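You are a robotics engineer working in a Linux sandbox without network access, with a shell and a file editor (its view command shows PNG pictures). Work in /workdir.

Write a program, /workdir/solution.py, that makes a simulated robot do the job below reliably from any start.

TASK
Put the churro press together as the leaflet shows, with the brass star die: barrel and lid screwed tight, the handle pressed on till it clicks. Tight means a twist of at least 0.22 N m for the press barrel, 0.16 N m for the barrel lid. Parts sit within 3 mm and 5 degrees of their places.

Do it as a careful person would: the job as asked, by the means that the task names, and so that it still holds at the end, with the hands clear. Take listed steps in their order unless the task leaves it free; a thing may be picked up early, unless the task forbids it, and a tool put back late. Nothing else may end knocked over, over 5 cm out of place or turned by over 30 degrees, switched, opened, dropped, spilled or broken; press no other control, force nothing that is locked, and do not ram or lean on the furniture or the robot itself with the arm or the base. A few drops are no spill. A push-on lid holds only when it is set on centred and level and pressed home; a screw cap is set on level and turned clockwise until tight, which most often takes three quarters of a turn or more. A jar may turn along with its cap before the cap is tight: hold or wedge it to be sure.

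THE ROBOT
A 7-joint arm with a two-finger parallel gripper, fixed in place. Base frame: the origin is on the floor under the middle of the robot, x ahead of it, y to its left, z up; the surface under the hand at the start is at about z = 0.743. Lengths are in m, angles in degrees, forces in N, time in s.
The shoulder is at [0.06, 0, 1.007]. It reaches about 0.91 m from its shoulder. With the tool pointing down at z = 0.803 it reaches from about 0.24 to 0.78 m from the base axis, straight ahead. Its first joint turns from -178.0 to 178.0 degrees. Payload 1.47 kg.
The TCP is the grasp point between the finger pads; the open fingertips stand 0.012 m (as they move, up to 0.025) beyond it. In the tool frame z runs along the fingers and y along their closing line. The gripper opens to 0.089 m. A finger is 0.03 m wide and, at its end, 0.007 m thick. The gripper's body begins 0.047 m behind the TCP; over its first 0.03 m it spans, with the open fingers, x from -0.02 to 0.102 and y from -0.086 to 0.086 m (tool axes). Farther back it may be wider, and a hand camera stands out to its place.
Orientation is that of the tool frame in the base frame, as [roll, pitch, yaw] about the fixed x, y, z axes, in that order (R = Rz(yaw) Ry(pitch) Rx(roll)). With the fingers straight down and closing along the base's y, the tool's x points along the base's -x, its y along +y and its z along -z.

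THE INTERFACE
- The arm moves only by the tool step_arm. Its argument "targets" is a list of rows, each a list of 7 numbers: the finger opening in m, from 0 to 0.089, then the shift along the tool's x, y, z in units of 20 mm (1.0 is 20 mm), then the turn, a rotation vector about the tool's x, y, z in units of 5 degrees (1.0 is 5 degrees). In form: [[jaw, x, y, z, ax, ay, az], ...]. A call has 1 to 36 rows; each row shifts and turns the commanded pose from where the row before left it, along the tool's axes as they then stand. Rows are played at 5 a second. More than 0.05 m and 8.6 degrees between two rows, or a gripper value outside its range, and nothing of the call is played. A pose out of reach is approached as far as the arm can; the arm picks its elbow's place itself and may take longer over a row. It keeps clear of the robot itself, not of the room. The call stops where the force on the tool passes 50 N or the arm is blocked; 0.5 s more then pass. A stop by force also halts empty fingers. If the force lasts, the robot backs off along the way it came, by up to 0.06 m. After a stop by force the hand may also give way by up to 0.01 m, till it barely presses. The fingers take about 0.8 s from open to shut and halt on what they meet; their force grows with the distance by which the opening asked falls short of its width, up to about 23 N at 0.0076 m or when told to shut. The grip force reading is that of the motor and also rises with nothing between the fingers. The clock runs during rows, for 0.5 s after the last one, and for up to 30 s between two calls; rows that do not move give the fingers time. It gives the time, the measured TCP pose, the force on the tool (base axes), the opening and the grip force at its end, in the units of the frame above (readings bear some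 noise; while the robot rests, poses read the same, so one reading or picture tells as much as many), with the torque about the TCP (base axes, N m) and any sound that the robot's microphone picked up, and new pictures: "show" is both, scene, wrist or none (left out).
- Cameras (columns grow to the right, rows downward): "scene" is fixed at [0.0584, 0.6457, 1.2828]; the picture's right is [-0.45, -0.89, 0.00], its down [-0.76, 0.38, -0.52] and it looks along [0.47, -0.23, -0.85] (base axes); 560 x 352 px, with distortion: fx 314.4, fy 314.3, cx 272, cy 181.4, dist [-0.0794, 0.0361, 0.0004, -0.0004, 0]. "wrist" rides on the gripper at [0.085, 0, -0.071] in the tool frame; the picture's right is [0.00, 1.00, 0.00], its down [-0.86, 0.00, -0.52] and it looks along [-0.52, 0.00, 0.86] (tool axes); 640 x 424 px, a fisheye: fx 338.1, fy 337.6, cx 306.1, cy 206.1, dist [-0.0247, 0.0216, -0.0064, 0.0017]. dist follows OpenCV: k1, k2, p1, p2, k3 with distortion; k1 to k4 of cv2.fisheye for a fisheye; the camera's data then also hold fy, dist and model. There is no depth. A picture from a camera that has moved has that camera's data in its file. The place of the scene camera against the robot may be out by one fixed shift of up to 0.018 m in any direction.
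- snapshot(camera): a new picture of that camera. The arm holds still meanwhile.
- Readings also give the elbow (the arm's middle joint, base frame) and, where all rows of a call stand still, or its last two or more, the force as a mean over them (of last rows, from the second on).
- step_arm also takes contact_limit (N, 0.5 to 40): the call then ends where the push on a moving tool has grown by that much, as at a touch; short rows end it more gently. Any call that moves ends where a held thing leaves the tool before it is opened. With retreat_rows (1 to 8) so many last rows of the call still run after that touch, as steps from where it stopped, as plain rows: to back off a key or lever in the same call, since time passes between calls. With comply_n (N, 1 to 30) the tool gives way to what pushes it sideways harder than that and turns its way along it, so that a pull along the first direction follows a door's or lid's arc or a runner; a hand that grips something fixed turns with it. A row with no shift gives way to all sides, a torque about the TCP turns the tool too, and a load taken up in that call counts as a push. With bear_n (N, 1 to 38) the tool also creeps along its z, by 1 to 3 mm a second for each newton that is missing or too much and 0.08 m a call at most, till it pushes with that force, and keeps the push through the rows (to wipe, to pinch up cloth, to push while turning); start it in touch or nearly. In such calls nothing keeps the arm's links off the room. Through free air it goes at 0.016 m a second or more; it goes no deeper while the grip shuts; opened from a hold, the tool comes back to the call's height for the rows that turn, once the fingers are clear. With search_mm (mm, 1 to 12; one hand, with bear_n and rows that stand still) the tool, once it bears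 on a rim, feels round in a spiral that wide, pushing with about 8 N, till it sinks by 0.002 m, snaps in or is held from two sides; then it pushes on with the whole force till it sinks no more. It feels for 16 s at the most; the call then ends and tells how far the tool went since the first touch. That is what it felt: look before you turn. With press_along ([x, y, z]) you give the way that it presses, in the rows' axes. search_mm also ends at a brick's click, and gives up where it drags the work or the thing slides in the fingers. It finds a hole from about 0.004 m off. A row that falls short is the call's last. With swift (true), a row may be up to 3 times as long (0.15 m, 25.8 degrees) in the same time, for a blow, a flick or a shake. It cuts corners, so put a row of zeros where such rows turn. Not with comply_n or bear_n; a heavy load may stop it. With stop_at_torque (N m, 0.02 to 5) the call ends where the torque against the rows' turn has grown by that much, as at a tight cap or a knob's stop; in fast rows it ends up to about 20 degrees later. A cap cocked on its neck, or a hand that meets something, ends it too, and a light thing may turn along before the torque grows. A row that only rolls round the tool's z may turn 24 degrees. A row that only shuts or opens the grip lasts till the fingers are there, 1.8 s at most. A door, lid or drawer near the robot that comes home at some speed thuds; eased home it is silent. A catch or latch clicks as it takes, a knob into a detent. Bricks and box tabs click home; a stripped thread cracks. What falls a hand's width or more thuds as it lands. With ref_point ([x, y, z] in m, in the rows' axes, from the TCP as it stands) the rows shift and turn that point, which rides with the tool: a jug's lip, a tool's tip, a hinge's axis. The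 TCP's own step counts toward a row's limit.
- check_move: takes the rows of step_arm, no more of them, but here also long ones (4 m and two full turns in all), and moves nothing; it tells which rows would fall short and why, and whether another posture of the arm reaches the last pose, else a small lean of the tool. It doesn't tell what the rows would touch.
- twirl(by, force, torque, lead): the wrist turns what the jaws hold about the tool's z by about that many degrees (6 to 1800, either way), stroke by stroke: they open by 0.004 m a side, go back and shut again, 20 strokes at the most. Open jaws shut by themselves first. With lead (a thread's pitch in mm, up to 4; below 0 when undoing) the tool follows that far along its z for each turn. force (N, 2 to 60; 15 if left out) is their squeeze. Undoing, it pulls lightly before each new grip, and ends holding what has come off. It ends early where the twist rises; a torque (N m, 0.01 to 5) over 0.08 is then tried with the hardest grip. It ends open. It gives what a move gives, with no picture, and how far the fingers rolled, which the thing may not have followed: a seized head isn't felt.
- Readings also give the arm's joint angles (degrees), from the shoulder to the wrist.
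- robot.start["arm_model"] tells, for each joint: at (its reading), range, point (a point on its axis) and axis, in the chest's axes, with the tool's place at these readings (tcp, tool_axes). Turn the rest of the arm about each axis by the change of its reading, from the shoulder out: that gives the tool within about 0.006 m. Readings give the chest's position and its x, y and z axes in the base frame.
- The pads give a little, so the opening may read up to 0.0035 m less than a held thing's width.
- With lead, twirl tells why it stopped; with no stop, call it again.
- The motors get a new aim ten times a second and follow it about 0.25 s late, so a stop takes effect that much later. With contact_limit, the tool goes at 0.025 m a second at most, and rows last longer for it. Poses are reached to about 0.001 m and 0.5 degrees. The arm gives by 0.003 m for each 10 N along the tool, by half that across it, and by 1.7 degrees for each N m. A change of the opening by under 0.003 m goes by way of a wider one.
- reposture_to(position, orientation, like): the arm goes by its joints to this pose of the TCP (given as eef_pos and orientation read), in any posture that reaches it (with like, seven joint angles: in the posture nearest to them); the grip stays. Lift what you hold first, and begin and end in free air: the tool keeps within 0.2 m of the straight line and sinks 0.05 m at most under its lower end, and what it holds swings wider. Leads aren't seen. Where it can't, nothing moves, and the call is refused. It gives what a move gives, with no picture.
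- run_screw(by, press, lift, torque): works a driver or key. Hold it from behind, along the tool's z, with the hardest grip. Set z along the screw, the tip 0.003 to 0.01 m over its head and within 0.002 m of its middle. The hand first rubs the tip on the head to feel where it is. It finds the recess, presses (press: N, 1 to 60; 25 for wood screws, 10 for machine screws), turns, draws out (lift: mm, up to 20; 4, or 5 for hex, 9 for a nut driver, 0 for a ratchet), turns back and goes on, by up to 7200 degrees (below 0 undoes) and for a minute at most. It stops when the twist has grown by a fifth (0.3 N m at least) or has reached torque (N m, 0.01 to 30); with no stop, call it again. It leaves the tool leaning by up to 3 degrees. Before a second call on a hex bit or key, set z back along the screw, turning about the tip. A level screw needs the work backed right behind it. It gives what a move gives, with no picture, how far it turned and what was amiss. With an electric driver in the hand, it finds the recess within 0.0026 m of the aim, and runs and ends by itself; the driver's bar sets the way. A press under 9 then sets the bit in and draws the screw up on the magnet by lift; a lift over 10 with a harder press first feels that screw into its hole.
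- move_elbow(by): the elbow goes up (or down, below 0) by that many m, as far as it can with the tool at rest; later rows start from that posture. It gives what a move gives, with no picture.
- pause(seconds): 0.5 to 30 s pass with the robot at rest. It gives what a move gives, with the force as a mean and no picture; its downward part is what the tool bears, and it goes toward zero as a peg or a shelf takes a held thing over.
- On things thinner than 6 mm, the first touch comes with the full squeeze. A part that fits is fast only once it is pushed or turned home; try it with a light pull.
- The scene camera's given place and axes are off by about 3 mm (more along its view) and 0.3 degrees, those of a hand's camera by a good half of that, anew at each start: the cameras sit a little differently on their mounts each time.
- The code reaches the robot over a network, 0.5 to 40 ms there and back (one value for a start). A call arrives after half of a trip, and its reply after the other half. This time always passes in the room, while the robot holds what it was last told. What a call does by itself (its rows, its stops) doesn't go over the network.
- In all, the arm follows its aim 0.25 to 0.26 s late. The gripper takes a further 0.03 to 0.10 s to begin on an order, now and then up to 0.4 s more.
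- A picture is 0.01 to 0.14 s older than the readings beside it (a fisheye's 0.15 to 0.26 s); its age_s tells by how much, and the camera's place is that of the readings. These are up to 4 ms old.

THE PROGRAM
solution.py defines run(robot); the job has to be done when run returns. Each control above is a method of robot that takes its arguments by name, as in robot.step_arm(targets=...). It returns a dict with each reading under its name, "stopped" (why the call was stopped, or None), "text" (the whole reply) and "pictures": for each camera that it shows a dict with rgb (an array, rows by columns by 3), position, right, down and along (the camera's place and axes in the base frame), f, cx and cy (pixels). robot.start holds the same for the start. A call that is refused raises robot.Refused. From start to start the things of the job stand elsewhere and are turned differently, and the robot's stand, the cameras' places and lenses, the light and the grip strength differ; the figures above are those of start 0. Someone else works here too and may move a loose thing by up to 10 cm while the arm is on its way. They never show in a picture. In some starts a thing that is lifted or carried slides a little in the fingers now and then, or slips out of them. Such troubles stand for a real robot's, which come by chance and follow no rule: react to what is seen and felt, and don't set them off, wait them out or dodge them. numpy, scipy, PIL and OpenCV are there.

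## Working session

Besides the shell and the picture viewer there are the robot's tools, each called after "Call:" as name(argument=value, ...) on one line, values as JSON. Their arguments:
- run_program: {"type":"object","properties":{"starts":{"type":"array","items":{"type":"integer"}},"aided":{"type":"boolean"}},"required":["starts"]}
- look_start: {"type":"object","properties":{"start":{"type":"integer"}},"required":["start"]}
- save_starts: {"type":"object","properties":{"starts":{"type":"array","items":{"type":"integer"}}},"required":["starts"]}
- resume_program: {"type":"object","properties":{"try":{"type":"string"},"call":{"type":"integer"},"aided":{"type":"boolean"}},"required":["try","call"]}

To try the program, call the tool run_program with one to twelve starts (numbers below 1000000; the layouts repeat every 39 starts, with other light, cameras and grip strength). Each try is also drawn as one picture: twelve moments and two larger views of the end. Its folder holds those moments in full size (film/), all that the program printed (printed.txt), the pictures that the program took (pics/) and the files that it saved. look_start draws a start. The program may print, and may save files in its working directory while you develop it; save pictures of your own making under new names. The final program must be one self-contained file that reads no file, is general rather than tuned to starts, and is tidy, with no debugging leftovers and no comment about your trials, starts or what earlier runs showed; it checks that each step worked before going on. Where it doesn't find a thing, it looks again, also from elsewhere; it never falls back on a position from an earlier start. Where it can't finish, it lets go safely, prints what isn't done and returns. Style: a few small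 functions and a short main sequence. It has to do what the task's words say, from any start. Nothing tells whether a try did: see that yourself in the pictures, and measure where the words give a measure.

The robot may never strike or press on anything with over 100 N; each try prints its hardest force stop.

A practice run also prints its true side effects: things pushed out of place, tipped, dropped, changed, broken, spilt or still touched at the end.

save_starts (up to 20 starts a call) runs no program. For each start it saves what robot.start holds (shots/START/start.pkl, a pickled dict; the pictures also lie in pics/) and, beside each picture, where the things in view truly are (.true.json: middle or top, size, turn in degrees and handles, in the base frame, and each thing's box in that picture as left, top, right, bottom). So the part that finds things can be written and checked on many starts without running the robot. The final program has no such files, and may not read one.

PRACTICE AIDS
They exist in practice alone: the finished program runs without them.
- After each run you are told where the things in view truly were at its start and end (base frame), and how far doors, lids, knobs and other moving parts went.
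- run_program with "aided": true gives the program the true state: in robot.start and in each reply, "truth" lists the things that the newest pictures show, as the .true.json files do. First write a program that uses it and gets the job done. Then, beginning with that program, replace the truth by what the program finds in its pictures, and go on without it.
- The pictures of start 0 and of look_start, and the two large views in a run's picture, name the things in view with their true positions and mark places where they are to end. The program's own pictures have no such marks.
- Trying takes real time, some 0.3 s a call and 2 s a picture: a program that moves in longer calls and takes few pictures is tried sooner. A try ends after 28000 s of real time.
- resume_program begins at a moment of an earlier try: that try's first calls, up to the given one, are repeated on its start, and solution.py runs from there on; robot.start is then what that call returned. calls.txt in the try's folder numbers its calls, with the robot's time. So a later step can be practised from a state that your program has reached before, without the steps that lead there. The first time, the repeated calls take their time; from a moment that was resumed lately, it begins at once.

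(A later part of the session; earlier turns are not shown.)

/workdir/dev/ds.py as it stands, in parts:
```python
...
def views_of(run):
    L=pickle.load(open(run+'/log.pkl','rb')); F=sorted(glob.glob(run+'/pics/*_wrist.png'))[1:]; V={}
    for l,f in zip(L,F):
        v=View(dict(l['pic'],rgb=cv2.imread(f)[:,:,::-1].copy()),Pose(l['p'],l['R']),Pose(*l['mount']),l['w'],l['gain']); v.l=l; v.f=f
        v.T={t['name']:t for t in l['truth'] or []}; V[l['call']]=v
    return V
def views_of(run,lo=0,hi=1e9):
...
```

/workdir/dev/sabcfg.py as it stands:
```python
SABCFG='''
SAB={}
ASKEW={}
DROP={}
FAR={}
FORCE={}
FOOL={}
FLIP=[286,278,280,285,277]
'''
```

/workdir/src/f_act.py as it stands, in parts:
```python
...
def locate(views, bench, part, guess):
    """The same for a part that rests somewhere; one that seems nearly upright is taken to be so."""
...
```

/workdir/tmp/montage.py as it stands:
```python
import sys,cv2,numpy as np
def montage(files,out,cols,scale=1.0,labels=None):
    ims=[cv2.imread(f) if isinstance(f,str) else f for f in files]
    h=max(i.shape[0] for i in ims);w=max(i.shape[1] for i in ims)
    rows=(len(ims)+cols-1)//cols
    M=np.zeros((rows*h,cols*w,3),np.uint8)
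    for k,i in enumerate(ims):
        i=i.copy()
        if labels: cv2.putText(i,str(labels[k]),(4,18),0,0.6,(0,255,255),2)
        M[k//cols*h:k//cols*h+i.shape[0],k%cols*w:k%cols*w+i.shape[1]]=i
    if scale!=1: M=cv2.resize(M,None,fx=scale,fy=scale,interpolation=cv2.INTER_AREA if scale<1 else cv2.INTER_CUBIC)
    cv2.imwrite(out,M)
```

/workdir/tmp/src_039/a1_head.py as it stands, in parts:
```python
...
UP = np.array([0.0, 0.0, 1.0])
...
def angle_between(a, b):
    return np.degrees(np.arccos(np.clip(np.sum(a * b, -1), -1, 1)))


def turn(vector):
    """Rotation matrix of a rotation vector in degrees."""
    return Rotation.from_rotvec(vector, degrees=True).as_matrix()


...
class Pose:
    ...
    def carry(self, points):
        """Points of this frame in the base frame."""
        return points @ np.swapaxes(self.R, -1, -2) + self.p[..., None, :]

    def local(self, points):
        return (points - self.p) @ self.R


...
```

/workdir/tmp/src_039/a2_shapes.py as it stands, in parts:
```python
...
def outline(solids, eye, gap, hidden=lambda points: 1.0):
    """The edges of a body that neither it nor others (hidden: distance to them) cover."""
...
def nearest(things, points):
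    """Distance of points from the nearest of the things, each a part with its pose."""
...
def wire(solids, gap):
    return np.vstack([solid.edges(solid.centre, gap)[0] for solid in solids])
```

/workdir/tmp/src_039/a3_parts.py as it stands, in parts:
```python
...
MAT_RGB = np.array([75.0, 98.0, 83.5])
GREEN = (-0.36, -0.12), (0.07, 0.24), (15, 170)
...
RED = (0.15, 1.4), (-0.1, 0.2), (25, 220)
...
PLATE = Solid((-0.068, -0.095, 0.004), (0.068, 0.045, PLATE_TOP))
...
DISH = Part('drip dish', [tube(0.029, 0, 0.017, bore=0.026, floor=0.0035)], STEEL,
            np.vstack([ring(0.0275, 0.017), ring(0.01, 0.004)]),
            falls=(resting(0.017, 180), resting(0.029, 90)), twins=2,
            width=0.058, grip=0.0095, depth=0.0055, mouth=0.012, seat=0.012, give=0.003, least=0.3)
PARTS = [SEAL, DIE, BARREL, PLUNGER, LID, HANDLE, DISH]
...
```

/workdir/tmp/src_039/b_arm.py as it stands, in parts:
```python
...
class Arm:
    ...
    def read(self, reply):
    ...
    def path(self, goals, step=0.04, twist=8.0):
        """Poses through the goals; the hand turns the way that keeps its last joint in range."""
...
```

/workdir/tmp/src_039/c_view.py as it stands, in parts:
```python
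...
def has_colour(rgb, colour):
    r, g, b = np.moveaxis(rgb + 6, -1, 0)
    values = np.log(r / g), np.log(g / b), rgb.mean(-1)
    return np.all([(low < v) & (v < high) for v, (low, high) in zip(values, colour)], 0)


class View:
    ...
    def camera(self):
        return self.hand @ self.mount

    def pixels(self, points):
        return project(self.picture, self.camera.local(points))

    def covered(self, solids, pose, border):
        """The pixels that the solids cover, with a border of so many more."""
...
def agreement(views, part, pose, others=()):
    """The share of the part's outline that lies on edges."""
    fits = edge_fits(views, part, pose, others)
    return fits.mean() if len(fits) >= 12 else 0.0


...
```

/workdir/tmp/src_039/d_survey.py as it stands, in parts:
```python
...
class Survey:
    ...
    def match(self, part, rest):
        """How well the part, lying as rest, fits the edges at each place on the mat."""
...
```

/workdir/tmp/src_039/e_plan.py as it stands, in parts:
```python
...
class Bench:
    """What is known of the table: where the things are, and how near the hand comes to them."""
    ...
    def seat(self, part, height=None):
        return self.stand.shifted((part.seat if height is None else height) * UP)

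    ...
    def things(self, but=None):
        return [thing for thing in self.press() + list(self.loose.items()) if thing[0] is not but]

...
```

```bash
cd /workdir; cat build.sh; ls src; ls -t tmp/*.py | head -12; cat tmp/ed.py; cat tmp/d270.py; cat tmp/strip.py; ls runs/039_start298/pics | wc -l; ls runs/039_start298/pics | sed -n 1,6p; nproc
```

```text
#!/bin/bash
cd /workdir
if [ "$1" = final ]; then cat src/*.py | grep -v '^ *note(' > solution.py; elif [ "$1" = sab ]; then cat src/*.py dev/wrap.py dev/sabcfg.py dev/sab.py > solution.py; else cat src/*.py dev/wrap.py > solution.py; fi
python -c "import ast;ast.parse(open('/workdir/solution.py').read())" && wc -l solution.py
a1_head.py
a2_shapes.py
a3_parts.py
b_arm.py
c_view.py
d_survey.py
e_plan.py
f_act.py
tmp/final_039.py
tmp/q286b.py
tmp/e38.py
tmp/q286.py
tmp/q282.py
tmp/final_037.py
tmp/e37.py
tmp/p270.py
tmp/e36.py
tmp/margins.py
tmp/d270.py
tmp/final_035.py
def sub(f, a, b, n=1):
    f='/workdir/src/'+f if '/' not in f else f
    s=open(f).read(); assert s.count(a)>=1 and (n==0 or s.count(a)==n), (f,a,s.count(a)); open(f,'w').write(s.replace(a,b))
def func(f, name, new):
    """replace a def (top level or method) by new text"""
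    import re
    f='/workdir/src/'+f; L=open(f).read().split('\n')
    i=[k for k,l in enumerate(L) if re.match(r'\s*def %s\('%name,l)]; assert len(i)==1,(name,i); i=i[0]
    ind=len(L[i])-len(L[i].lstrip()); j=i+1
    while j<len(L) and (not L[j].strip() or len(L[j])-len(L[j].lstrip())>ind): j+=1
    while not L[j-1].strip(): j-=1
    if not new:
        while j<len(L) and not L[j].strip(): j+=1
    open(f,'w').write('\n'.join(L[:i]+(new.strip('\n').split('\n') if new else [])+L[j:]))
exec(open('/workdir/dev/ds.py').read())
V=fviews('035_start270',0,17,0.0); sv=list(V.values()); print(sv[0].mount)
b=Bench(); b.mat=find_mat([v.picture for v in sv])[0]; S=Survey(sv,b.mat); b.stand=S.find_stand()[0]
print(b.mat.p,b.mat.local(np.array([0.314,0.14,0.743])))
for p in PARTS:
    pose,q=S.find(p,p.rests,b.things()); print(p.name,q,pose and pose.p)
    if q>p.least: b.loose[p]=pose
b.loose.pop(DISH,None)
for g in S.candidates(DISH,DISH.rests)[:10]:
    pose,q=S.refine(DISH,g,b.things()); print(g.p,pose.p,round(q,2),agreement(sv,DISH,pose),colour_fit(sv,DISH,pose))
g=Pose(np.array([0.314,0.14,0.742]),np.eye(3)); pose,q=S.refine(DISH,g,b.things()); print('true',pose.p,q,agreement(sv,DISH,pose),colour_fit(sv,DISH,pose),[round(agreement([v],DISH,pose),2) for v in sv])
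cv2.imwrite('/workdir/tmp/a.png',np.hstack([overlay(v,DISH.solids,pose,zoom=4,half=35) for v in sv]))
import sys,glob,os,cv2,numpy as np,json
run=sys.argv[1]; lo,hi=int(sys.argv[2]),int(sys.argv[3]); cols=int(sys.argv[4]) if len(sys.argv)>4 else 7; w=1400//cols
fs=sorted(glob.glob(f'/workdir/runs/{run}/pics/*_wrist.png'),key=lambda f:int(os.path.basename(f).split('_')[0]))[1:]
sn=[l.split() for l in open(f'/workdir/runs/{run}/calls.txt') if 'snapshot' in l]
ims=[]
for f,s in zip(fs,sn):
    if lo<=int(s[0])<=hi:
        im=cv2.resize(cv2.imread(f),(w,w*424//640),interpolation=cv2.INTER_AREA); cv2.putText(im,f'{s[0]} {float(s[1]):.0f}s',(2,12),0,0.42,(0,255,255),1); ims.append(im)
while len(ims)%cols: ims.append(ims[0]*0)
cv2.imwrite('/workdir/tmp/a.png',np.vstack([np.hstack(ims[i:i+cols]) for i in range(0,len(ims),cols)])); print(len(fs),len(sn),len(ims))
506
000_scene.json
000_scene.png
000_wrist.json
000_wrist.png
006_wrist.json
006_wrist.png
2
```

```bash
cd /workdir; grep -n "snapshot\|left the tool\|twirl" runs/039_start298/calls.txt | cut -c1-160 | sed -n 30,75p; wc -l runs/039_start298/calls.txt; for d in runs/039_*; do echo $d $(tail -1 $d/calls.txt | cut -c1-40) $(stat -c %y $d/printed.txt | cut -c12-19) $(stat -c %y $d/solution.py | cut -c12-19); done
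```

```text
245:245 323.1 s twirl
348:348 405.7 s snapshot
353:353 412.4 s snapshot
376:376 445.9 s twirl
452:452 506.4 s snapshot
457:457 513.1 s snapshot
462:462 520.4 s snapshot
467:467 523.2 s snapshot
473:473 534.1 s snapshot
479:479 539.6 s snapshot
497:497 559.6 s snapshot
514:514 580.8 s snapshot
519:519 589.2 s snapshot
524:524 597.2 s snapshot
529:529 604.0 s snapshot
535:535 609.2 s snapshot
560:560 638.2 s snapshot
563:563 640.8 s snapshot
566:566 643.3 s snapshot
569:569 645.9 s snapshot
572:572 648.2 s snapshot
578:578 662.1 s snapshot
583:583 667.7 s snapshot
588:588 672.9 s snapshot
593:593 678.3 s snapshot
598:598 685.1 s snapshot
603:603 690.2 s snapshot
609:609 699.5 s snapshot
636:636 730.6 s snapshot
639:639 733.0 s snapshot
642:642 735.5 s snapshot
645:645 738.1 s snapshot
648:648 740.8 s snapshot
654:654 751.3 s snapshot
659:659 756.9 s snapshot
664:664 761.8 s snapshot
669:669 767.2 s snapshot
674:674 773.9 s snapshot
679:679 779.1 s snapshot
685:685 787.1 s snapshot
712:712 818.2 s snapshot
715:715 820.8 s snapshot
718:718 823.3 s snapshot
721:721 825.9 s snapshot
724:724 828.4 s snapshot
730:730 838.7 s snapshot
2021 runs/039_start298/calls.txt
runs/039_start287 659 839.9 s step_arm 18:11:27 17:53:55
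runs/039_start288 889 1152.5 s step_arm 18:18:17 17:54:24
runs/039_start289 724 950.1 s step_arm 18:14:04 17:54:23
runs/039_start290 811 1051.2 s step_arm 18:14:46 17:53:53
runs/039_start291 664 926.2 s step_arm 18:13:26 17:54:23
runs/039_start292 744 973.2 s step_arm 18:13:56 17:53:55
runs/039_start293 626 840.1 s step_arm 18:10:54 17:54:23
runs/039_start294 625 819.9 s step_arm 18:10:51 17:53:27
runs/039_start295 1590 2120.3 s step_arm 18:34:08 17:53:52
runs/039_start296 705 948.6 s step_arm 18:13:26 17:53:26
runs/039_start297 657 888.1 s step_arm 18:12:13 17:53:28
runs/039_start298 2021 2456.7 s step_arm 18:38:29 17:53:28
```

```bash
cd /workdir; cat dev/ds.py; cat tmp/margins.py | head -60; python tmp/strip.py 039_start298 515 690 7; cat dev/wrap.py | head -60; grep -n "note(" src/f_act.py | head -30
```

```text
import sys,glob,pickle,os,numpy as np,cv2
sys.path.insert(0,'/workdir/tmp')
from montage import montage
exec(''.join(open(f).read() for f in sorted(glob.glob('/workdir/src/*.py'))))
np.set_printoptions(precision=4,suppress=True,linewidth=200)
RUNS=sorted(glob.glob('/workdir/runs/01[45]_*'))
def load(run):
    D=pickle.load(open(run+'/log.pkl','rb')); mount=Pose(*D['mount']); V={}; T={}
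    gain=find_mat([l['pic'] for l in D['log'][:5]])[1]
    for l in D['log']:
        v=View(l['pic'],Pose(l['p'],l['R']),mount,l['w'],gain); v.l=l; V.setdefault(l['tag'],[]).append(v)
        T.update({t['name']:t for t in l['truth']})
    return V,T,mount,Pose(*D['mat'])
def true_stand(T):
    s=T['churro press stand']; p=np.array([*s['centre'][:2],TABLE])+0.025*level(s['yaw']+90.0)
    return Pose(p,turn(s['yaw']*UP))
def overlay(v,solids,pose,zoom=4,half=None,gap=0.004):
    P,_=outline(solids,pose.local(v.camera.p),gap); u=v.pixels(pose.carry(P))
    c=(u.min(0)+u.max(0))/2; h=half or int((u.max(0)-u.min(0)).max()/2+10)
    z=zoom if half else 440/(2*h)
    M=np.array([[z,0,(h-c[0])*z],[0,z,(h-c[1])*z]]); n=int(round(2*h*z))
    im=cv2.warpAffine(v.picture['rgb'][:,:,::-1].copy(),M,(n,n),flags=cv2.INTER_CUBIC)
    fr=sample(v.free,u[None])[0]>0.9
    for q,f in zip(u@M[:,:2].T+M[:,2],fr): cv2.circle(im,(int(q[0]*16),int(q[1]*16)),20,(255,255,0) if f else (255,0,255),-1,cv2.LINE_AA,4)
    return im
def use_given(V,m):
    for vs in V.values():
        for v in vs: v.hand=camera_pose(v.picture)@m.inverse()
def edge_report(items,span=0.004,minn=60):
    """items: (view, solids, pose). Hough over the two offsets of each edge."""
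    acc={}; d=np.arange(-span,span+1e-9,0.0002); D1,D2=np.meshgrid(d,d,indexing='ij')
    for v,solids,pose in items:
        eye=pose.local(v.camera.p)
        for si,s in enumerate(solids):
            P,Tn=s.edges(eye,0.003)
            rays=P[:,None]+unit(eye-P)[:,None]*np.geomspace(0.0004,0.13,40)[:,None]
            ok=distance(solids,rays).min(1)>-0.0001; P,Tn=P[ok],Tn[ok]
            if not len(P): continue
            W=pose.carry(P); u=v.pixels(W); n=unit(v.pixels(W+1e-5*Tn@pose.R.T)-u)[:,::-1]*[1,-1]
            G=np.stack([((v.pixels(W+e)-u)*n).sum(-1) for e in 1e-5*np.eye(3)],-1)/1e-5@pose.R
            st=np.arange(-16,16.01,0.25); S=v.edge_strength(u[:,None]+st[:,None]*n[:,None],n[:,None])
            pk=np.zeros_like(S); c=(S[:,1:-1]>S[:,:-2])&(S[:,1:-1]>=S[:,2:]); pk[:,1:-1]=c*S[:,1:-1]**2/(S[:,1:-1]**2+25)
            pk=ndimage.gaussian_filter1d(pk,2.0,axis=1)*5.0
            fr=sample(v.free,u[None])[0]>.9
            for p,t,g,row in zip(P[fr],Tn[fr],G[fr],pk[fr]):
                q=p-s.centre
                if s.bore is not None:
                    e1=unit(q*[1,1,0])
                    if abs(t[2])>.9: key=(si,'side',round(np.hypot(*q[:2]),4),0); e2=0*UP
                    else: key=(si,'ring',round(np.hypot(*q[:2]),4),round(p[2],4)); e2=UP
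                else:
                    k=int(np.argmax(abs(t)))
                    if k==2: continue
                    j=1-k; e1=np.eye(3)[j]*np.sign(q[j]); e2=UP; key=(si,'xy'[j],round(abs(p[j]) if abs(s.centre[j])<1e-6 else p[j],4),round(p[2],4))
                a=acc.setdefault(key,[0,0]); a[0]=a[0]+np.interp(D1*(g@e1)+D2*(g@e2),st,row); a[1]+=1
    for key,(A,n) in sorted(acc.items()):
        if n<minn: continue
        A=A/n; Z=A-2e3*D2**2; i,j=np.unravel_index(Z.argmax(),A.shape); c=len(d)//2; i0=A[:,c].argmax()
        print('  ',*key,'n',n,'now %.2f'%A[c,c],'| out %+.1f up %+.1f -> %.2f'%(d[i]*1e3,d[j]*1e3,A[i,j]),'| out only %+.1f -> %.2f'%(d[i0]*1e3,A[i0,c]))
def load_cal(run):
    V,T,m,mat=load(run); f='/workdir/tmp/cal_'+os.path.basename(run)+'.pkl'
    if not os.path.exists(f):
        s,q=fit_pose(V['cal']+V['survey'],STAND.solids,true_stand(T),(.002,.002,.0002,0,0,1),(),(.002,.002,.002,.15,.15,.15),tries=16)
        pickle.dump((m.p,m.R,s.p,s.R),open(f,'wb'))
    m.p,m.R,sp,sR=pickle.load(open(f,'rb'))
    return V,T,m,mat,Pose(sp,sR)

TN={'seal':'barrel seal','star die':'star die','barrel':'press barrel','plunger':'press plunger','lid':'barrel lid','handle':'wooden handle','drip dish':'drip dish','stand':'churro press stand'}
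NOTES=[]
def note(*a): NOTES.append(a)
def views_of(run):
    L=pickle.load(open(run+'/log.pkl','rb')); F=sorted(glob.glob(run+'/pics/*_wrist.png'))[1:]; V={}
    for l,f in zip(L,F):
        v=View(dict(l['pic'],rgb=cv2.imread(f)[:,:,::-1].copy()),Pose(l['p'],l['R']),Pose(*l['mount']),l['w'],l['gain']); v.l=l; v.f=f
        v.T={t['name']:t for t in l['truth'] or []}; V[l['call']]=v
    return V
def views_of(run,lo=0,hi=1e9):
    run=run if '/' in run else '/workdir/runs/'+run
    L=pickle.load(open(run+'/log.pkl','rb')); F=sorted(glob.glob(run+'/pics/*_wrist.png'),key=lambda f:int(os.path.basename(f).split('_')[0]))[1:]; V={}; mount=None; T={}
    for l,f in zip(L,F):
        T=dict(T,**{t['name']:t for t in l['truth'] or []})
        if lo<=l['call']<=hi:
            v=View(dict(l['pic'],rgb=cv2.imread(f)[:,:,::-1].copy()),Pose(l['p'],l['R']),Pose(*l['mount']),l['w'],l['gain']); v.l=l; v.f=f
            v.T=T; V[l['call']]=v
    return V
def crop(v,c,half=0.065,n=260):
    c=np.array(c); u=v.pixels(c[None])[0]; h=half/np.linalg.norm(v.camera.p-c)*338; z=n/2/h
    M=np.array([[z,0,(h-u[0])*z],[0,z,(h-u[1])*z]])
    return cv2.warpAffine(v.picture['rgb'][:,:,::-1].copy(),M,(n,n),flags=cv2.INTER_CUBIC)

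class FakeArm(Arm):
    def __init__(s,pose,joints,width,mount): s.pose,s.joints,s.width,s.mount,s.jaw=pose,joints,width,mount,0.0
def bench_of(run,lo,hi,fitted):
    sv=list(views_of(run,lo,hi).values())[-5:]
    b=Bench(); b.mat=find_mat([v.picture for v in sv])[0]; S=Survey(sv,b.mat); b.stand=S.find_stand()[0]; b.fitted=PARTS[:fitted]
    for p in b.todo():
        pose,q=S.find(p,p.rests,b.things())
        if q>0.2: b.loose[p]=pose
    b.clutter=S.clutter(b.things()); return b,sv
import json
def fviews(run,lo=0,hi=1e9,width=None):
    """views of a run made with the final build"""
    run='/workdir/runs/'+run
    fs=sorted(glob.glob(run+'/pics/*_wrist.png'),key=lambda f:int(os.path.basename(f).split('_')[0]))
    sn=[int(l.split()[0]) for l in open(run+'/calls.txt') if 'snapshot' in l]
    def pic(f): return dict(json.load(open(f[:-4]+'.json')),rgb=cv2.imread(f)[:,:,::-1].copy())
    p0=pic(fs[0]); c0=camera_pose(p0)
    R0=np.diag([-1.0,1,-1]); mount=Pose(np.array([0.085,0,-0.071]),R0.T@c0.R)
    gain=find_mat([pic(f) for f in fs[1:6]])[1]; V={}
    for f,c in zip(fs[1:],sn):
        if lo<=c<=hi:
            p=pic(f); hand=camera_pose(p)@mount.inverse()
            w=width if width is not None else (0.0 if p['position'][2]>1.17 else OPEN)
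            V[c]=View(p,hand,mount,w,gain)
    return V
exec(open('/workdir/dev/ds.py').read())
import re
from multiprocessing import Pool
L={}
for f in sorted(glob.glob('/workdir/shots/*/pics/*.true.json')):
    d=json.load(open(f)); d=d if isinstance(d,list) else d.get('things',d)
    for t in d: L.setdefault(int(f.split('/')[3]),{})[t['name']]=np.array(t['centre'])
SPARE=replace(DIE,name='round die',colour=GREY,rests=(resting(0.004),),falls=())
def one(run):
    n=int(run.split('start')[1]); T=L[n%39]
    try:
        sv=list(fviews(run,0,20,0.0).values())[:5]
        b=Bench(); b.mat=find_mat([v.picture for v in sv])[0]; S=Survey(sv,b.mat); b.stand=S.find_stand()[0]
    except Exception as e: return run,None
    out={}
    for p in PARTS:
        tried=[]; res=[]
        for g in S.candidates(p,p.rests)[:30]:
            if len(tried)<4 and all(np.linalg.norm(g.p-q)>0.008 for q in tried):
                tried.append(g.p); pose,q=S.refine(p,g,b.things()); res.append((pose,q))
        res.sort(key=lambda r:-r[1]); t=T.get(TN[p.name])
        mid=lambda pose: pose.p+pose.axis*p.height/2
        good=[r for r in res if t is not None and np.linalg.norm((mid(r[0])-t)[:2])<0.02]
        bad=[r for r in res if t is not None and np.linalg.norm((mid(r[0])-t)[:2])>=0.02]
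        out[p.name]=(good[0][1] if good else 0,bad[0][1] if bad else 0,bad[0][0].p if bad else None)
        if p is DISH:
            pose,q=S.find(SPARE,SPARE.rests,b.things()); t2=T.get('round die')
            out['spare']=(q,np.linalg.norm((pose.p-t2)[:2]) if t2 is not None else -1,pose.p)
            out['spare_on_dish']=S.refine(SPARE,Pose(np.array([*t[:2],TABLE+0.004]),np.eye(3)),b.things())[1]
            out['bad_is_spare']=bool(bad) and np.linalg.norm((bad[0][0].p-pose.p)[:2])<0.02
        if res[0][1]>p.least: b.loose[p]=res[0][0]
    return run,out
if __name__=='__main__':
    runs=[os.path.basename(r) for r in sorted(glob.glob('/workdir/runs/0[23]*_start*')) if int(os.path.basename(r)[:3])>=24]
    with Pool(2) as P: R=dict(P.map(one,runs,1))
    pickle.dump(R,open('/workdir/tmp/margins.pkl','wb'))
251 251 28


# ================= dev wrapper
import pickle, time, traceback
TN={'seal':'barrel seal','star die':'star die','barrel':'press barrel','plunger':'press plunger','lid':'barrel lid','handle':'wooden handle','drip dish':'drip dish','stand':'churro press stand'}
DEV=dict(T={},arm=None,log=[],calls=0,t=0,f=None,last='')
def fmt(a, part):
    if isinstance(a, Part): return a.name
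    if isinstance(a, Pose):
        t=DEV['T'].get(TN.get(part.name) if part else 'churro press stand'); s='[%.4f %.4f %.4f t%.1f y%.1f]'%(*a.p,angle_between(a.axis,UP),heading(a.R[:,0]))
        if t and part: s+=' err(%.1f %.1f %.1f) T t%s y%s'%(*(a.p+a.axis*t['size'][2]/2-t['centre'])*1e3,t['tilt'],t['yaw'])
        elif t: s+=' err(%.1f %.1f) y%s'%(*(a.p-0.025*level(t['yaw']+90.)-t['centre'])[:2]*1e3,t['yaw'])
        return s
    if isinstance(a,(float,np.floating)): return '%.4g'%a
    if isinstance(a,np.ndarray): return '('+' '.join('%.1f'%v for v in (a*1e3 if abs(a).max()<0.05 else a))+')'
    return str(a).replace('stopped in row','row').replace('the force on the tool changed by as much as was asked','contact').split('; the commanded')[0][:110]
def note(*a):
    if a[0] is None: return
    part=next((x for x in a if isinstance(x,Part)),None)
    if a[0]=='twist' and DEV['last']=='twist': DEV['f'].write(' %s@%s'%a[1:]+('/%s'%DEV['yaws'].split(',')[-1] if DEV.get('yaws') else ''))
    else: DEV['f'].write('\n%d %.0fs '%(DEV['calls'],DEV['t'])+' '.join(fmt(x,part) for x in a))
    DEV['last']=a[0]; DEV['f'].flush()
class Spy:
    def __init__(s,r): s.r=r; s.start=r.start; s.Refused=r.Refused
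    def __getattr__(s,n):
        def call(**k):
            r=getattr(s.r,n)(**k); DEV['calls']+=1; DEV['t']=r.get('time',DEV['t'])
            if n=='snapshot':
                for t in r.get('truth',[]):
                    o=DEV['T'].get(t['name'])
                    if o and 'divider' not in t['name'] and np.linalg.norm(np.subtract(t['centre'],o['centre']))>0.004 and not (DEV['arm'].jaw==0 and DEV['arm'].width>0.004): note('truth',t['name'],o['centre'],'->',t['centre'],'tilt',t['tilt'])
                    DEV['T'][t['name']]=t
                a=DEV['arm']; p={k:v for k,v in r['pictures'][k['camera']].items() if k!='rgb'}
                DEV['log'].append(dict(call=DEV['calls'],pic=p,p=a.pose.p,R=a.pose.R,w=a.width,truth=r.get('truth'),mount=(a.mount.p,a.mount.R),gain=a.gain))
            elif n=='check_move':
                if r['stopped']: DEV['f'].write('\n  check: '+str(r['stopped'])[:300])
            else:
                if n=='reposture_to': note('reposture',DEV['q'],r['joint angles'])
                if abs(r['joint angles'][2])>80 and abs(DEV.get('q',[0]*7)[2])<=80: note('ELBOW',r['joint angles'])
                if r.get('heard'): note('heard',r['heard'])
                if r['stopped'] and (not set(k)&{'contact_limit','bear_n','torque'} or 'left the tool' in r['stopped'] or k.get('contact_limit')==12): note('STOP',r['stopped'],np.array(r['eef_pos']).round(3).tolist())
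                DEV['q']=r['joint angles']; DEV['yaws']=','.join('%d'%t['yaw'] for t in r.get('truth',[]) if t['name'] in('press barrel','barrel lid','churro press stand') and t['centre'][2]>0.77)
            return r
        return call
_init=Arm.__init__; _move=Arm.move; _run=run
def init(s,r): DEV['arm']=s; _init(s,r)
def move(s,*g,**k):
    ok=_move(s,*g,**k)
    e=np.linalg.norm(s.pose.p-g[-1].p); a=Rotation.from_matrix(s.pose.R.T@g[-1].R).magnitude()*57.3
    if ok and (e>0.007 or a>2): note('SHORT',e,a,DEV['q'],'model roll',float(posture(g[-1])[2]),'stretch',float(stretch(g[-1])))
    return ok
Arm.__init__=init; Arm.move=move
def run(robot):
    DEV['f']=open('notes.txt','w')
    try: _run(Spy(robot))
    except Exception: note('CRASH'); DEV['f'].write(traceback.format_exc()); print(traceback.format_exc()[-400:])
    note('end','cpu',time.process_time()); pickle.dump(DEV['log'],open('log.pkl','wb'))
10:        note('barred', bool(route), arm.joints)
27:            note('backed', backs[best])
74:    note('stand', quality, stand)
106:        note('refound', part, quality, pose)
111:        note('found', part, quality, pose)
147:    note('calibrated', stand, [round(float(agreement([view], STAND, stand)), 2) for view in views])
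196:        note('twin', part, total, twin)
206:    note('press', quality, pose)
223:    note('inspect', part, quality, pose)
239:    note('reached', (hand.p - arm.pose.p) @ hand.R)
242:        note('gripped', width, arm.width, np.round(arm.joints).tolist())
280:    note('shift', goal)
296:    note('located', part, quality, pose)
357:    note('held', part, quality, pose, (view.hand.inverse() @ pose).p - grip.inverse().p)
388:    note('lowered', part, over(), arm.force, arm.stopped)
391:        note('searched', part, over(), arm.force, arm.stopped)
394:        note('lowered', part, over(), arm.force, arm.stopped)
397:        note('pressed', part, over(), arm.force, arm.sounds)
424:        note('twist', round(arm.torque[2] - rest, 2), '%.2f' % twist)
438:            note('twirled', part, arm.stopped, np.round(arm.joints).tolist(), arm.pose.p[2], arm.width)
471:        note('push', _, start and float(angle_between(start.axis, -UP)), bench.offset(DISH))
483:    note('pushed', (arm.pose.p - end.p) @ way, arm.force, arm.stopped, arm.joints)
532:            note('TROUBLE', trouble)
```

View /workdir/tmp/a.png

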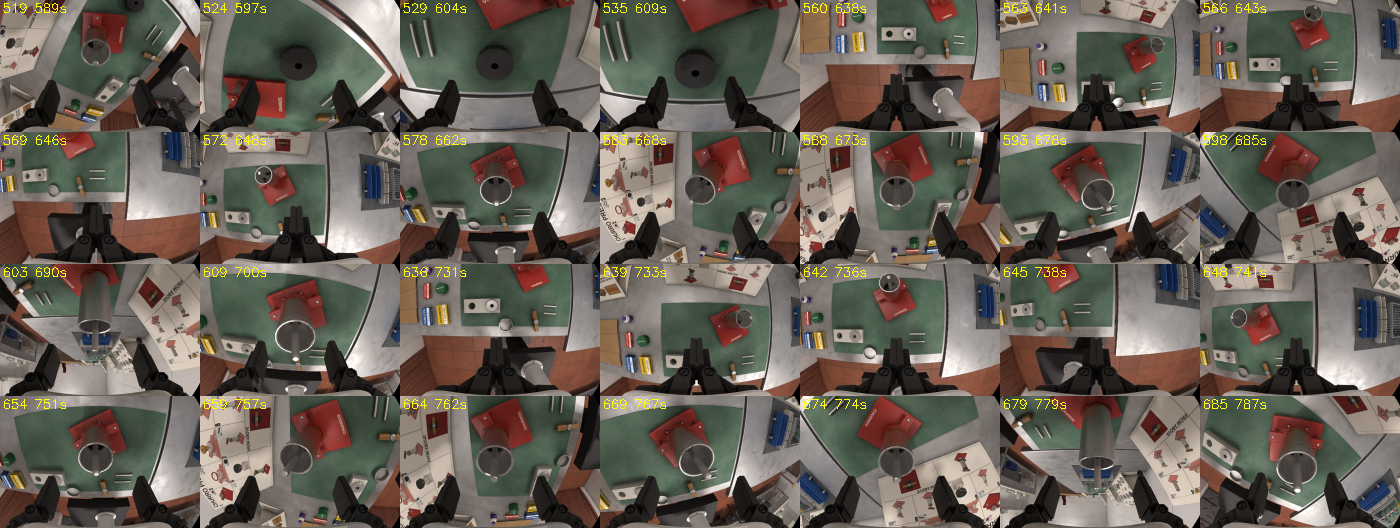

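```bash
cd /workdir; ls -d runs/03*/log.pkl | sed 's#runs/##;s#/log.pkl##' | tr '\n' ' '; echo; grep -h "inspect" runs/034_*/notes.txt | head -14 | cut -c1-170
cat > tmp/ph.py <<'EOF'
exec(open('/workdir/dev/ds.py').read())
import re
from multiprocessing import Pool
BY={p.name:p for p in PARTS}
def cases(run):
    """(kind, part, views, bench) for real and absent parts"""
    N=open(f'/workdir/runs/{run}/notes.txt').read().split('\n'); out=[]; stand=None; last={}
    for l in N:
        m=re.match(r'(\d+) \d+s (press \S+|calibrated) \[(\S+) (\S+) (\S+) t\S+ y(\S+)\]',l)
        if m:
            stand=Pose(np.array([float(m[i]) for i in (3,4,5)]),turn(float(m[6])*UP))
            if m[2]=='calibrated': last[None]=(int(m[1]),stand)
        m=re.match(r'(\d+) \d+s inspect ([a-z ]+) ([\d.]+) \[',l)
        if m and float(m[3])>0.2 and not (m[2]=='handle' and 'drip dish' in last): last[m[2]]=(int(m[1]),stand)
    for name,(c,stand) in last.items():
        V=list(views_of(run,c-25,c).values())[-2:]
        k=PARTS.index(BY[name]) if name else -1
        for kind,i in (('real',k),('absent',k+1)):
            if 0<=i<7 and not (kind=='absent' and i==6):
                b=Bench(); b.stand=stand; b.fitted=PARTS[:i]; out.append((kind,PARTS[i],V,b))
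        if name=='seal':
            b=Bench(); b.stand=stand; b.fitted=PARTS[:1]; out.append(('absent',DISH,V,b))
    return out
def one(run):
    R=[]
    for kind,p,V,b in cases(run):
        pose,q=locate(V,b,p,b.seat(p)); off=b.seat(p).local(pose.p)
        inside=np.mean(nearest(b.things(p),pose.carry(wire(p.solids,0.01)))<-0.001)
        R.append((p.name,kind,run,round(float(q),2),(off*1e3).round(1),round(float(angle_between(pose.axis,UP))),round(inside,2)))
    return R
if __name__=='__main__':
    runs=[f.split('/')[-2] for f in sorted(glob.glob('/workdir/runs/03[2-8]*/log.pkl'))][-int(sys.argv[1]):]
    with Pool(2) as P: R=sum(P.map(one,runs,1),[])
    pickle.dump(R,open('/workdir/tmp/ph.pkl','wb'))
    for p in PARTS:
        for kind in ('real','absent'):
            r=[x for x in R if x[:2]==(p.name,kind)]
            print(p.name,kind,sorted(x[3] for x in r))
            if kind=='absent':
                for x in r:
                    if x[3]>=0.19: print('     ',*x[2:])
EOF
time OMP_NUM_THREADS=1 timeout 400 python tmp/ph.py 14
```

```text
030_start115 030_start53 030_start54 030_start55 030_start57 030_start58 030_start60 030_start61 030_start62 030_start63 030_start65 030_start84 032_start208 032_start209 032_start210 032_start211 032_start212 032_start213 032_start214 032_start215 032_start216 032_start217 032_start218 032_start219 033_start208 034_start220 034_start221 034_start222 034_start223 034_start240 034_start243 034_start247 034_start251 036_start200 036_start247 036_start270 036_start272 036_start273 036_start274 036_start275 036_start309 038_start277 038_start278 038_start280 038_start285 038_start286 
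143 196s inspect seal 0.6205 [0.5623 0.0592 0.7973 t0.0 y-3.4] err(-0.7 0.2 0.3) T t0 y-92.0
261 332s inspect star die 0.6188 [0.5625 0.0594 0.7848 t0.0 y-3.4] err(0.5 0.4 -0.2) T t0 y-15.0
360 470s inspect barrel 0.5475 [0.5628 0.0597 0.8064 t0.0 y-3.4] err(-0.2 -0.3 -0.6) T t0 y-65.0
501 641s inspect barrel 0.649 [0.5628 0.0594 0.8001 t0.0 y-63.3] err(-0.2 0.4 -0.9) T t0 y-75.0
561 706s inspect barrel 0.6059 [0.5630 0.0593 0.8005 t0.0 y-64.1] err(0.0 0.3 -0.5) T t0 y-75.0
622 777s inspect plunger 0.4284 [0.5637 0.0597 0.8174 t0.0 y-3.9] err(0.7 -0.3 0.4) T t0 y-102.0
730 931s inspect lid 0.5213 [0.5628 0.0592 0.9086 t0.0 y-4.3] err(-0.2 0.2 -0.9) T t0 y97.0
783 1027s inspect lid 0.6928 [0.5628 0.0588 0.9025 t0.0 y-64.2] err(-0.2 -0.2 -1.0) T t0 y97.0
841 1094s inspect handle 0.5705 [0.5624 0.0593 0.9367 t0.0 y-66.6] err(-0.6 0.3 -0.8) T t0 y114.0
1008 1379s inspect drip dish 0.7162 [0.4924 0.0259 0.7545 t0.0 y-105.9] err(0.4 -0.1 0.0) T t0 y-44.0
1036 1444s inspect drip dish 0.4966 [0.5467 0.0529 0.7544 t0.0 y-65.9] err(-0.3 -0.1 -0.1) T t0 y-50.0
1073 1500s inspect drip dish 0.4109 [0.5640 0.0594 0.7546 t0.0 y-65.9] err(-0.0 0.4 0.1) T t0 y-52.0
1084 1525s inspect handle 0.6073 [0.5629 0.0591 0.9372 t0.0 y-66.3] err(-0.1 0.1 -0.3) T t0 y114.0
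104 137s inspect seal 0.5903 [0.4791 0.4536 0.7963 t0.0 y45.7] err(0.1 0.6 -0.7) T t0 y-23.0multiprocessing.pool.RemoteTraceback: 
"""
Traceback (most recent call last):
  File "/workdir/tmp/ph.py", line 27, in one
    pose,q=locate(V,b,p,b.seat(p)); off=b.seat(p).local(pose.p)
           ~~~~~~^^^^^^^^^^^^^^^^^
  File "<string>", line 1334, in locate
  File "<string>", line 1325, in refit
  File "<string>", line 646, in fit_pose
ValueError: not enough values to unpack (expected 3, got 0)
"""

The above exception was the direct cause of the following exception:

Traceback (most recent call last):
  File "/workdir/tmp/ph.py", line 33, in <module>
    with Pool(2) as P: R=sum(P.map(one,runs,1),[])
                             ~~~~~^^^^^^^^^^^^
ValueError: not enough values to unpack (expected 3, got 0)

real	0m30.099s
user	0m53.308s
sys	0m0.575s
```

```bash
cd /workdir; python - <<'EOF'
s=open('tmp/ph.py').read()
s=s.replace("        k=PARTS.index(BY[name])","        if len(V)<2: continue\n        k=PARTS.index(BY[name])").replace("03[2-8]*","03[26]*")
open('tmp/ph.py','w').write(s)
EOF
time OMP_NUM_THREADS=1 timeout 400 python tmp/ph.py 20
```

```text
seal real [0.54, 0.55, 0.57, 0.6, 0.6, 0.61, 0.62, 0.64]
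seal absent [0.0, 0.0, 0.0, 0.0, 0.0, 0.0, 0.0, 0.0]
star die real [0.59, 0.6, 0.61, 0.61, 0.65, 0.66, 0.67, 0.76]
star die absent [0.0, 0.0, 0.0, 0.0, 0.0, 0.0, 0.0, 0.0]
barrel real [0.55, 0.58, 0.59, 0.61, 0.61, 0.63, 0.68, 0.72]
barrel absent [0.15, 0.15, 0.16, 0.18, 0.19, 0.21, 0.23, 0.28]
      036_start200 0.23 [-1.5 -0.7  1.2] 0 0.03
      036_start247 0.28 [ 0.2 -3.4  2.2] 0 0.08
      036_start272 0.19 [ 1.5 -1.9  1.4] 0 0.07
      036_start273 0.21 [-1.1 -1.8  2.5] 0 0.06
plunger real [0.46, 0.46, 0.49, 0.5, 0.52, 0.53, 0.54, 0.57]
plunger absent [0.04, 0.05, 0.09, 0.1, 0.18, 0.19, 0.2, 0.28]
      036_start272 0.19 [-6.6 22.7 -5.6] 0 0.13
      036_start273 0.2 [ 1.7  3.8 -1.3] 0 0.13
      036_start275 0.28 [-10.2   3.3  -0.6] 11 0.05
lid real [0.66, 0.67, 0.67, 0.67, 0.69, 0.7, 0.7, 0.7]
lid absent [0.28, 0.31, 0.33, 0.34, 0.34, 0.36, 0.4, 0.41]
      036_start200 0.33 [-3.5  6.9 -8.9] 13 0.09
      036_start247 0.28 [-0.2 -0.5 -1.7] 0 0.0
      036_start270 0.34 [ 0.4  0.1 -1.4] 0 0.0
      036_start272 0.36 [ -0.3   2.2 -16. ] 10 0.05
      036_start273 0.41 [ -0.6  -0.9 -14.7] 0 0.0
      036_start274 0.34 [ 0.6  0.3 -2. ] 0 0.0
      036_start275 0.31 [-0.2 -0.4 -1.9] 0 0.0
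      036_start309 0.4 [ -0.6  -0.5 -15.6] 0 0.0
handle real [0.51, 0.52, 0.53, 0.56, 0.56, 0.57, 0.62, 0.65]
handle absent [0.0, 0.0, 0.0, 0.0, 0.0, 0.0, 0.0, 0.0]
drip dish real [0.39, 0.43, 0.44, 0.45, 0.45, 0.47, 0.47, 0.54]
drip dish absent [0.14, 0.2, 0.21, 0.25, 0.26, 0.27, 0.32, 0.44]
      036_start200 0.32 [6.4 4.3 3.7] 12 0.0
      036_start247 0.25 [-0.4 -0.7  0.6] 0 0.0
      036_start270 0.2 [2.5 0.7 0.5] 0 0.0
      036_start272 0.44 [11.8 -6.9  4.8] 35 0.07
      036_start273 0.27 [ 2.2 -5.   4.5] 26 0.07
      036_start274 0.21 [-0.6  1.6 -0.3] 0 0.0
      036_start275 0.26 [1.  0.4 0.9] 0 0.0
real	0m20.899s
user	0m39.944s
sys	0m0.370s
```

```bash
cd /workdir; for d in runs/0[23]*; do [ -f $d/log.pkl ] && echo -n "$(basename $d):$(ls $d/pics 2>/dev/null | wc -l) "; done; echo
python - <<'EOF'
import glob,re,numpy as np
Q={}
for f in glob.glob('/workdir/runs/03*/notes.txt')+glob.glob('/workdir/runs/02[6-9]*/notes.txt'):
    for m in re.finditer(r' inspect ([a-z ]+) ([\d.]+) \[',open(f).read()): Q.setdefault(m[1],[]).append(float(m[2]))
for k,v in Q.items(): print(k,len(v),np.round(sorted(v)[:14],2),np.median(v))
EOF
cat > tmp/ph2.py <<'EOF'
exec(open('/workdir/tmp/ph.py').read().split('def one')[0])
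def apart(self,things,r=2):
    view=copy(self); view.free=self.free.copy()
    for part,pose in things:
        points=outline(part.solids,pose.local(self.camera.p),0.0015)[0]
        for pixel in self.pixels(pose.carry(points)).round().astype(int).tolist():
            cv2.circle(view.free,pixel,r,0,-1)
    return view
def through(V,p,pose,others):
    out=[]
    for v in V:
        m=v.covered(p.solids,pose,1)&(v.free>0)
        m=ndimage.binary_erosion(m,iterations=2)
        if p is DISH:
            for o,op in others: m&=~v.covered([s for s in o.solids if s is not PLATE],op,1)
        c=np.vstack([v.rgb[m],MAT_RGB]); out.append(round(float((has_colour(c,GREEN)|has_colour(c,((0.4,1.4),)+RED[1:])).mean()),2))
    return out
def one(run):
    R=[]
    for kind,p,V,b in cases(run):
        pose,q=locate(V,b,p,b.seat(p)); o=b.things(p)
        s=[agreement([apart(v,o,3)],p,pose,o) for v in V]
        R.append((p.name,kind,run,round(float(q),2),round(float(agreement([apart(v,o,3) for v in V],p,pose,o)),2),min(through(V,p,pose,o))))
    return R
if __name__=='__main__':
    runs=[f.split('/')[-2] for f in sorted(glob.glob('/workdir/runs/03*/log.pkl')) if len(glob.glob(os.path.dirname(f)+'/pics/*png'))>30]
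    with Pool(2) as P: R=sum(P.map(one,runs,1),[])
    for p in PARTS:
        for kind in ('real','absent'):
            r=[x for x in R if x[:2]==(p.name,kind)]
            for i,n in ((3,'q'),(4,'own'),(5,'thru')): print(p.name,kind,n,sorted(x[i] for x in r))
EOF
time OMP_NUM_THREADS=1 timeout 400 python tmp/ph2.py
```

```text
020_start0:0 020_start13:0 020_start42:0 020_start6:0 020_start73:0 020_start75:0 023_start108:0 023_start13:0 023_start30:0 023_start4:0 023_start43:0 023_start69:0 024_start1:0 024_start10:0 024_start11:0 024_start12:0 024_start14:0 024_start15:0 024_start16:0 024_start2:0 024_start5:0 024_start7:0 024_start8:0 024_start9:0 025_start17:0 025_start18:0 025_start20:0 025_start21:0 025_start22:0 025_start23:0 025_start24:0 025_start25:0 025_start26:0 026_start19:0 026_start28:0 026_start29:0 026_start31:0 026_start32:0 026_start33:0 026_start34:0 026_start35:0 026_start36:0 026_start37:0 026_start38:0 027_start0:0 027_start1:0 027_start10:0 027_start19:0 027_start28:0 027_start33:0 027_start5:0 027_start7:0 028_start0:0 028_start1:0 028_start10:0 028_start19:0 028_start28:0 028_start33:0 028_start7:0 029_start112:0 029_start115:0 029_start40:0 029_start41:0 029_start44:0 029_start45:0 029_start46:0 029_start47:0 029_start51:0 029_start52:0 029_start66:0 029_start74:0 030_start115:0 030_start53:0 030_start54:0 030_start55:0 030_start57:0 030_start58:0 030_start60:0 030_start61:0 030_start62:0 030_start63:0 030_start65:0 030_start84:0 032_start208:0 032_start209:0 032_start210:0 032_start211:0 032_start212:0 032_start213:0 032_start214:0 032_start215:0 032_start216:0 032_start217:0 032_start218:0 032_start219:0 033_start208:0 034_start220:0 034_start221:0 034_start222:0 034_start223:0 034_start240:0 034_start243:0 034_start247:0 034_start251:0 036_start200:152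 036_start247:178 036_start270:262 036_start272:168 036_start273:136 036_start274:154 036_start275:134 036_start309:154 038_start277:316 038_start278:162 038_start280:348 038_start285:194 038_start286:332 
seal 72 [0.   0.46 0.48 0.48 0.5  0.5  0.51 0.52 0.52 0.53 0.53 0.53 0.53 0.53] 0.57385
star die 69 [0.53 0.54 0.56 0.58 0.58 0.58 0.59 0.59 0.59 0.59 0.59 0.6  0.6  0.6 ] 0.6429
barrel 198 [0.13 0.14 0.16 0.18 0.19 0.22 0.24 0.26 0.43 0.47 0.52 0.52 0.52 0.53] 0.614
plunger 63 [0.31 0.35 0.37 0.4  0.4  0.4  0.41 0.41 0.41 0.43 0.43 0.45 0.45 0.45] 0.4943
lid 126 [0.52 0.52 0.54 0.57 0.57 0.57 0.57 0.58 0.58 0.58 0.59 0.59 0.59 0.6 ] 0.6612
handle 141 [0. 0. 0. 0. 0. 0. 0. 0. 0. 0. 0. 0. 0. 0.] 0.5494
drip dish 179 [0.35 0.36 0.38 0.38 0.39 0.39 0.39 0.4  0.4  0.4  0.4  0.41 0.41 0.41] 0.524
seal real q [0.54, 0.55, 0.56, 0.57, 0.58, 0.59, 0.6, 0.6, 0.61, 0.62, 0.64, 0.68, 0.69]
seal real own [0.45, 0.45, 0.47, 0.48, 0.51, 0.51, 0.51, 0.51, 0.52, 0.56, 0.59, 0.59, 0.6]
seal real thru [0.07, 0.08, 0.11, 0.17, 0.17, 0.18, 0.18, 0.18, 0.18, 0.19, 0.19, 0.19, 0.19]
seal absent q [0.0, 0.0, 0.0, 0.0, 0.0, 0.0, 0.0, 0.0, 0.0, 0.0, 0.0, 0.0, 0.0]
seal absent own [0.08, 0.09, 0.1, 0.1, 0.1, 0.12, 0.12, 0.13, 0.13, 0.14, 0.14, 0.14, 0.28]
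seal absent thru [0.36, 0.36, 0.38, 0.39, 0.39, 0.41, 0.41, 0.41, 0.42, 0.42, 0.43, 0.44, 0.44]
star die real q [0.59, 0.6, 0.61, 0.61, 0.62, 0.65, 0.65, 0.66, 0.67, 0.67, 0.69, 0.7, 0.76]
star die real own [0.46, 0.5, 0.55, 0.56, 0.56, 0.57, 0.57, 0.58, 0.6, 0.6, 0.61, 0.64, 0.73]
star die real thru [0.0, 0.0, 0.0, 0.0, 0.0, 0.0, 0.0, 0.0, 0.0, 0.0, 0.0, 0.0, 0.0]
star die absent q [0.0, 0.0, 0.0, 0.0, 0.0, 0.0, 0.0, 0.0, 0.0, 0.0, 0.0, 0.0, 0.0]
star die absent own [0.0, 0.0, 0.0, 0.0, 0.0, 0.0, 0.01, 0.01, 0.01, 0.01, 0.01, 0.01, 0.05]
star die absent thru [0.09, 0.1, 0.15, 0.22, 0.24, 0.24, 0.25, 0.25, 0.25, 0.25, 0.26, 0.26, 0.27]
barrel real q [0.18, 0.55, 0.58, 0.59, 0.59, 0.6, 0.61, 0.61, 0.63, 0.63, 0.68, 0.69, 0.72]
barrel real own [0.03, 0.56, 0.57, 0.58, 0.59, 0.59, 0.61, 0.64, 0.64, 0.65, 0.67, 0.68, 0.71]
barrel real thru [0.06, 0.07, 0.07, 0.08, 0.08, 0.12, 0.12, 0.13, 0.14, 0.16, 0.21, 0.21, 0.58]
barrel absent q [0.15, 0.15, 0.15, 0.16, 0.16, 0.18, 0.19, 0.19, 0.21, 0.21, 0.23, 0.25, 0.28]
barrel absent own [0.03, 0.03, 0.03, 0.03, 0.03, 0.03, 0.03, 0.03, 0.04, 0.04, 0.04, 0.04, 0.05]
barrel absent thru [0.15, 0.17, 0.25, 0.28, 0.29, 0.31, 0.31, 0.32, 0.35, 0.38, 0.4, 0.5, 0.54]
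plunger real q [0.46, 0.46, 0.49, 0.5, 0.52, 0.53, 0.54, 0.57]
plunger real own [0.34, 0.37, 0.37, 0.37, 0.48, 0.49, 0.5, 0.57]
plunger real thru [0.11, 0.12, 0.13, 0.17, 0.25, 0.25, 0.26, 0.27]
plunger absent q [0.04, 0.05, 0.09, 0.1, 0.1, 0.13, 0.15, 0.18, 0.19, 0.19, 0.2, 0.25, 0.28]
plunger absent own [0.0, 0.01, 0.01, 0.01, 0.01, 0.01, 0.01, 0.01, 0.02, 0.03, 0.04, 0.04, 0.06]
plunger absent thru [0.03, 0.1, 0.11, 0.12, 0.13, 0.16, 0.2, 0.22, 0.3, 0.31, 0.32, 0.35, 0.43]
lid real q [0.66, 0.67, 0.67, 0.67, 0.69, 0.7, 0.7, 0.7]
lid real own [0.67, 0.8, 0.8, 0.81, 0.82, 0.82, 0.85, 0.85]
lid real thru [0.0, 0.0, 0.0, 0.0, 0.0, 0.0, 0.0, 0.0]
lid absent q [0.28, 0.31, 0.33, 0.34, 0.34, 0.36, 0.4, 0.41]
lid absent own [0.0, 0.02, 0.02, 0.02, 0.04, 0.06, 0.06, 0.11]
lid absent thru [0.0, 0.01, 0.03, 0.03, 0.06, 0.18, 0.19, 0.2]
handle real q [0.51, 0.52, 0.53, 0.56, 0.56, 0.57, 0.62, 0.65]
handle real own [0.38, 0.46, 0.47, 0.47, 0.49, 0.5, 0.51, 0.54]
handle real thru [0.0, 0.0, 0.0, 0.0, 0.0, 0.0, 0.0, 0.0]
handle absent q [0.0, 0.0, 0.0, 0.0, 0.0, 0.0, 0.0, 0.0]
handle absent own [0.02, 0.04, 0.05, 0.05, 0.07, 0.08, 0.09, 0.1]
handle absent thru [0.01, 0.05, 0.12, 0.13, 0.19, 0.21, 0.29, 0.29]
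drip dish real q [0.39, 0.43, 0.44, 0.45, 0.45, 0.47, 0.47, 0.54]
drip dish real own [0.36, 0.39, 0.42, 0.43, 0.43, 0.45, 0.45, 0.57]
drip dish real thru [0.32, 0.38, 0.44, 0.45, 0.46, 0.5, 0.52, 0.53]
drip dish absent q [0.1, 0.14, 0.16, 0.2, 0.21, 0.22, 0.22, 0.23, 0.25, 0.26, 0.27, 0.32, 0.44]
drip dish absent own [0.01, 0.07, 0.07, 0.08, 0.08, 0.08, 0.08, 0.11, 0.14, 0.14, 0.17, 0.25, 0.25]
drip dish absent thru [0.56, 0.62, 0.7, 0.81, 0.82, 0.86, 0.87, 0.92, 0.93, 0.94, 0.96, 0.99, 1.0]
real	1m4.259s
user	1m59.335s
sys	0m2.801s
```

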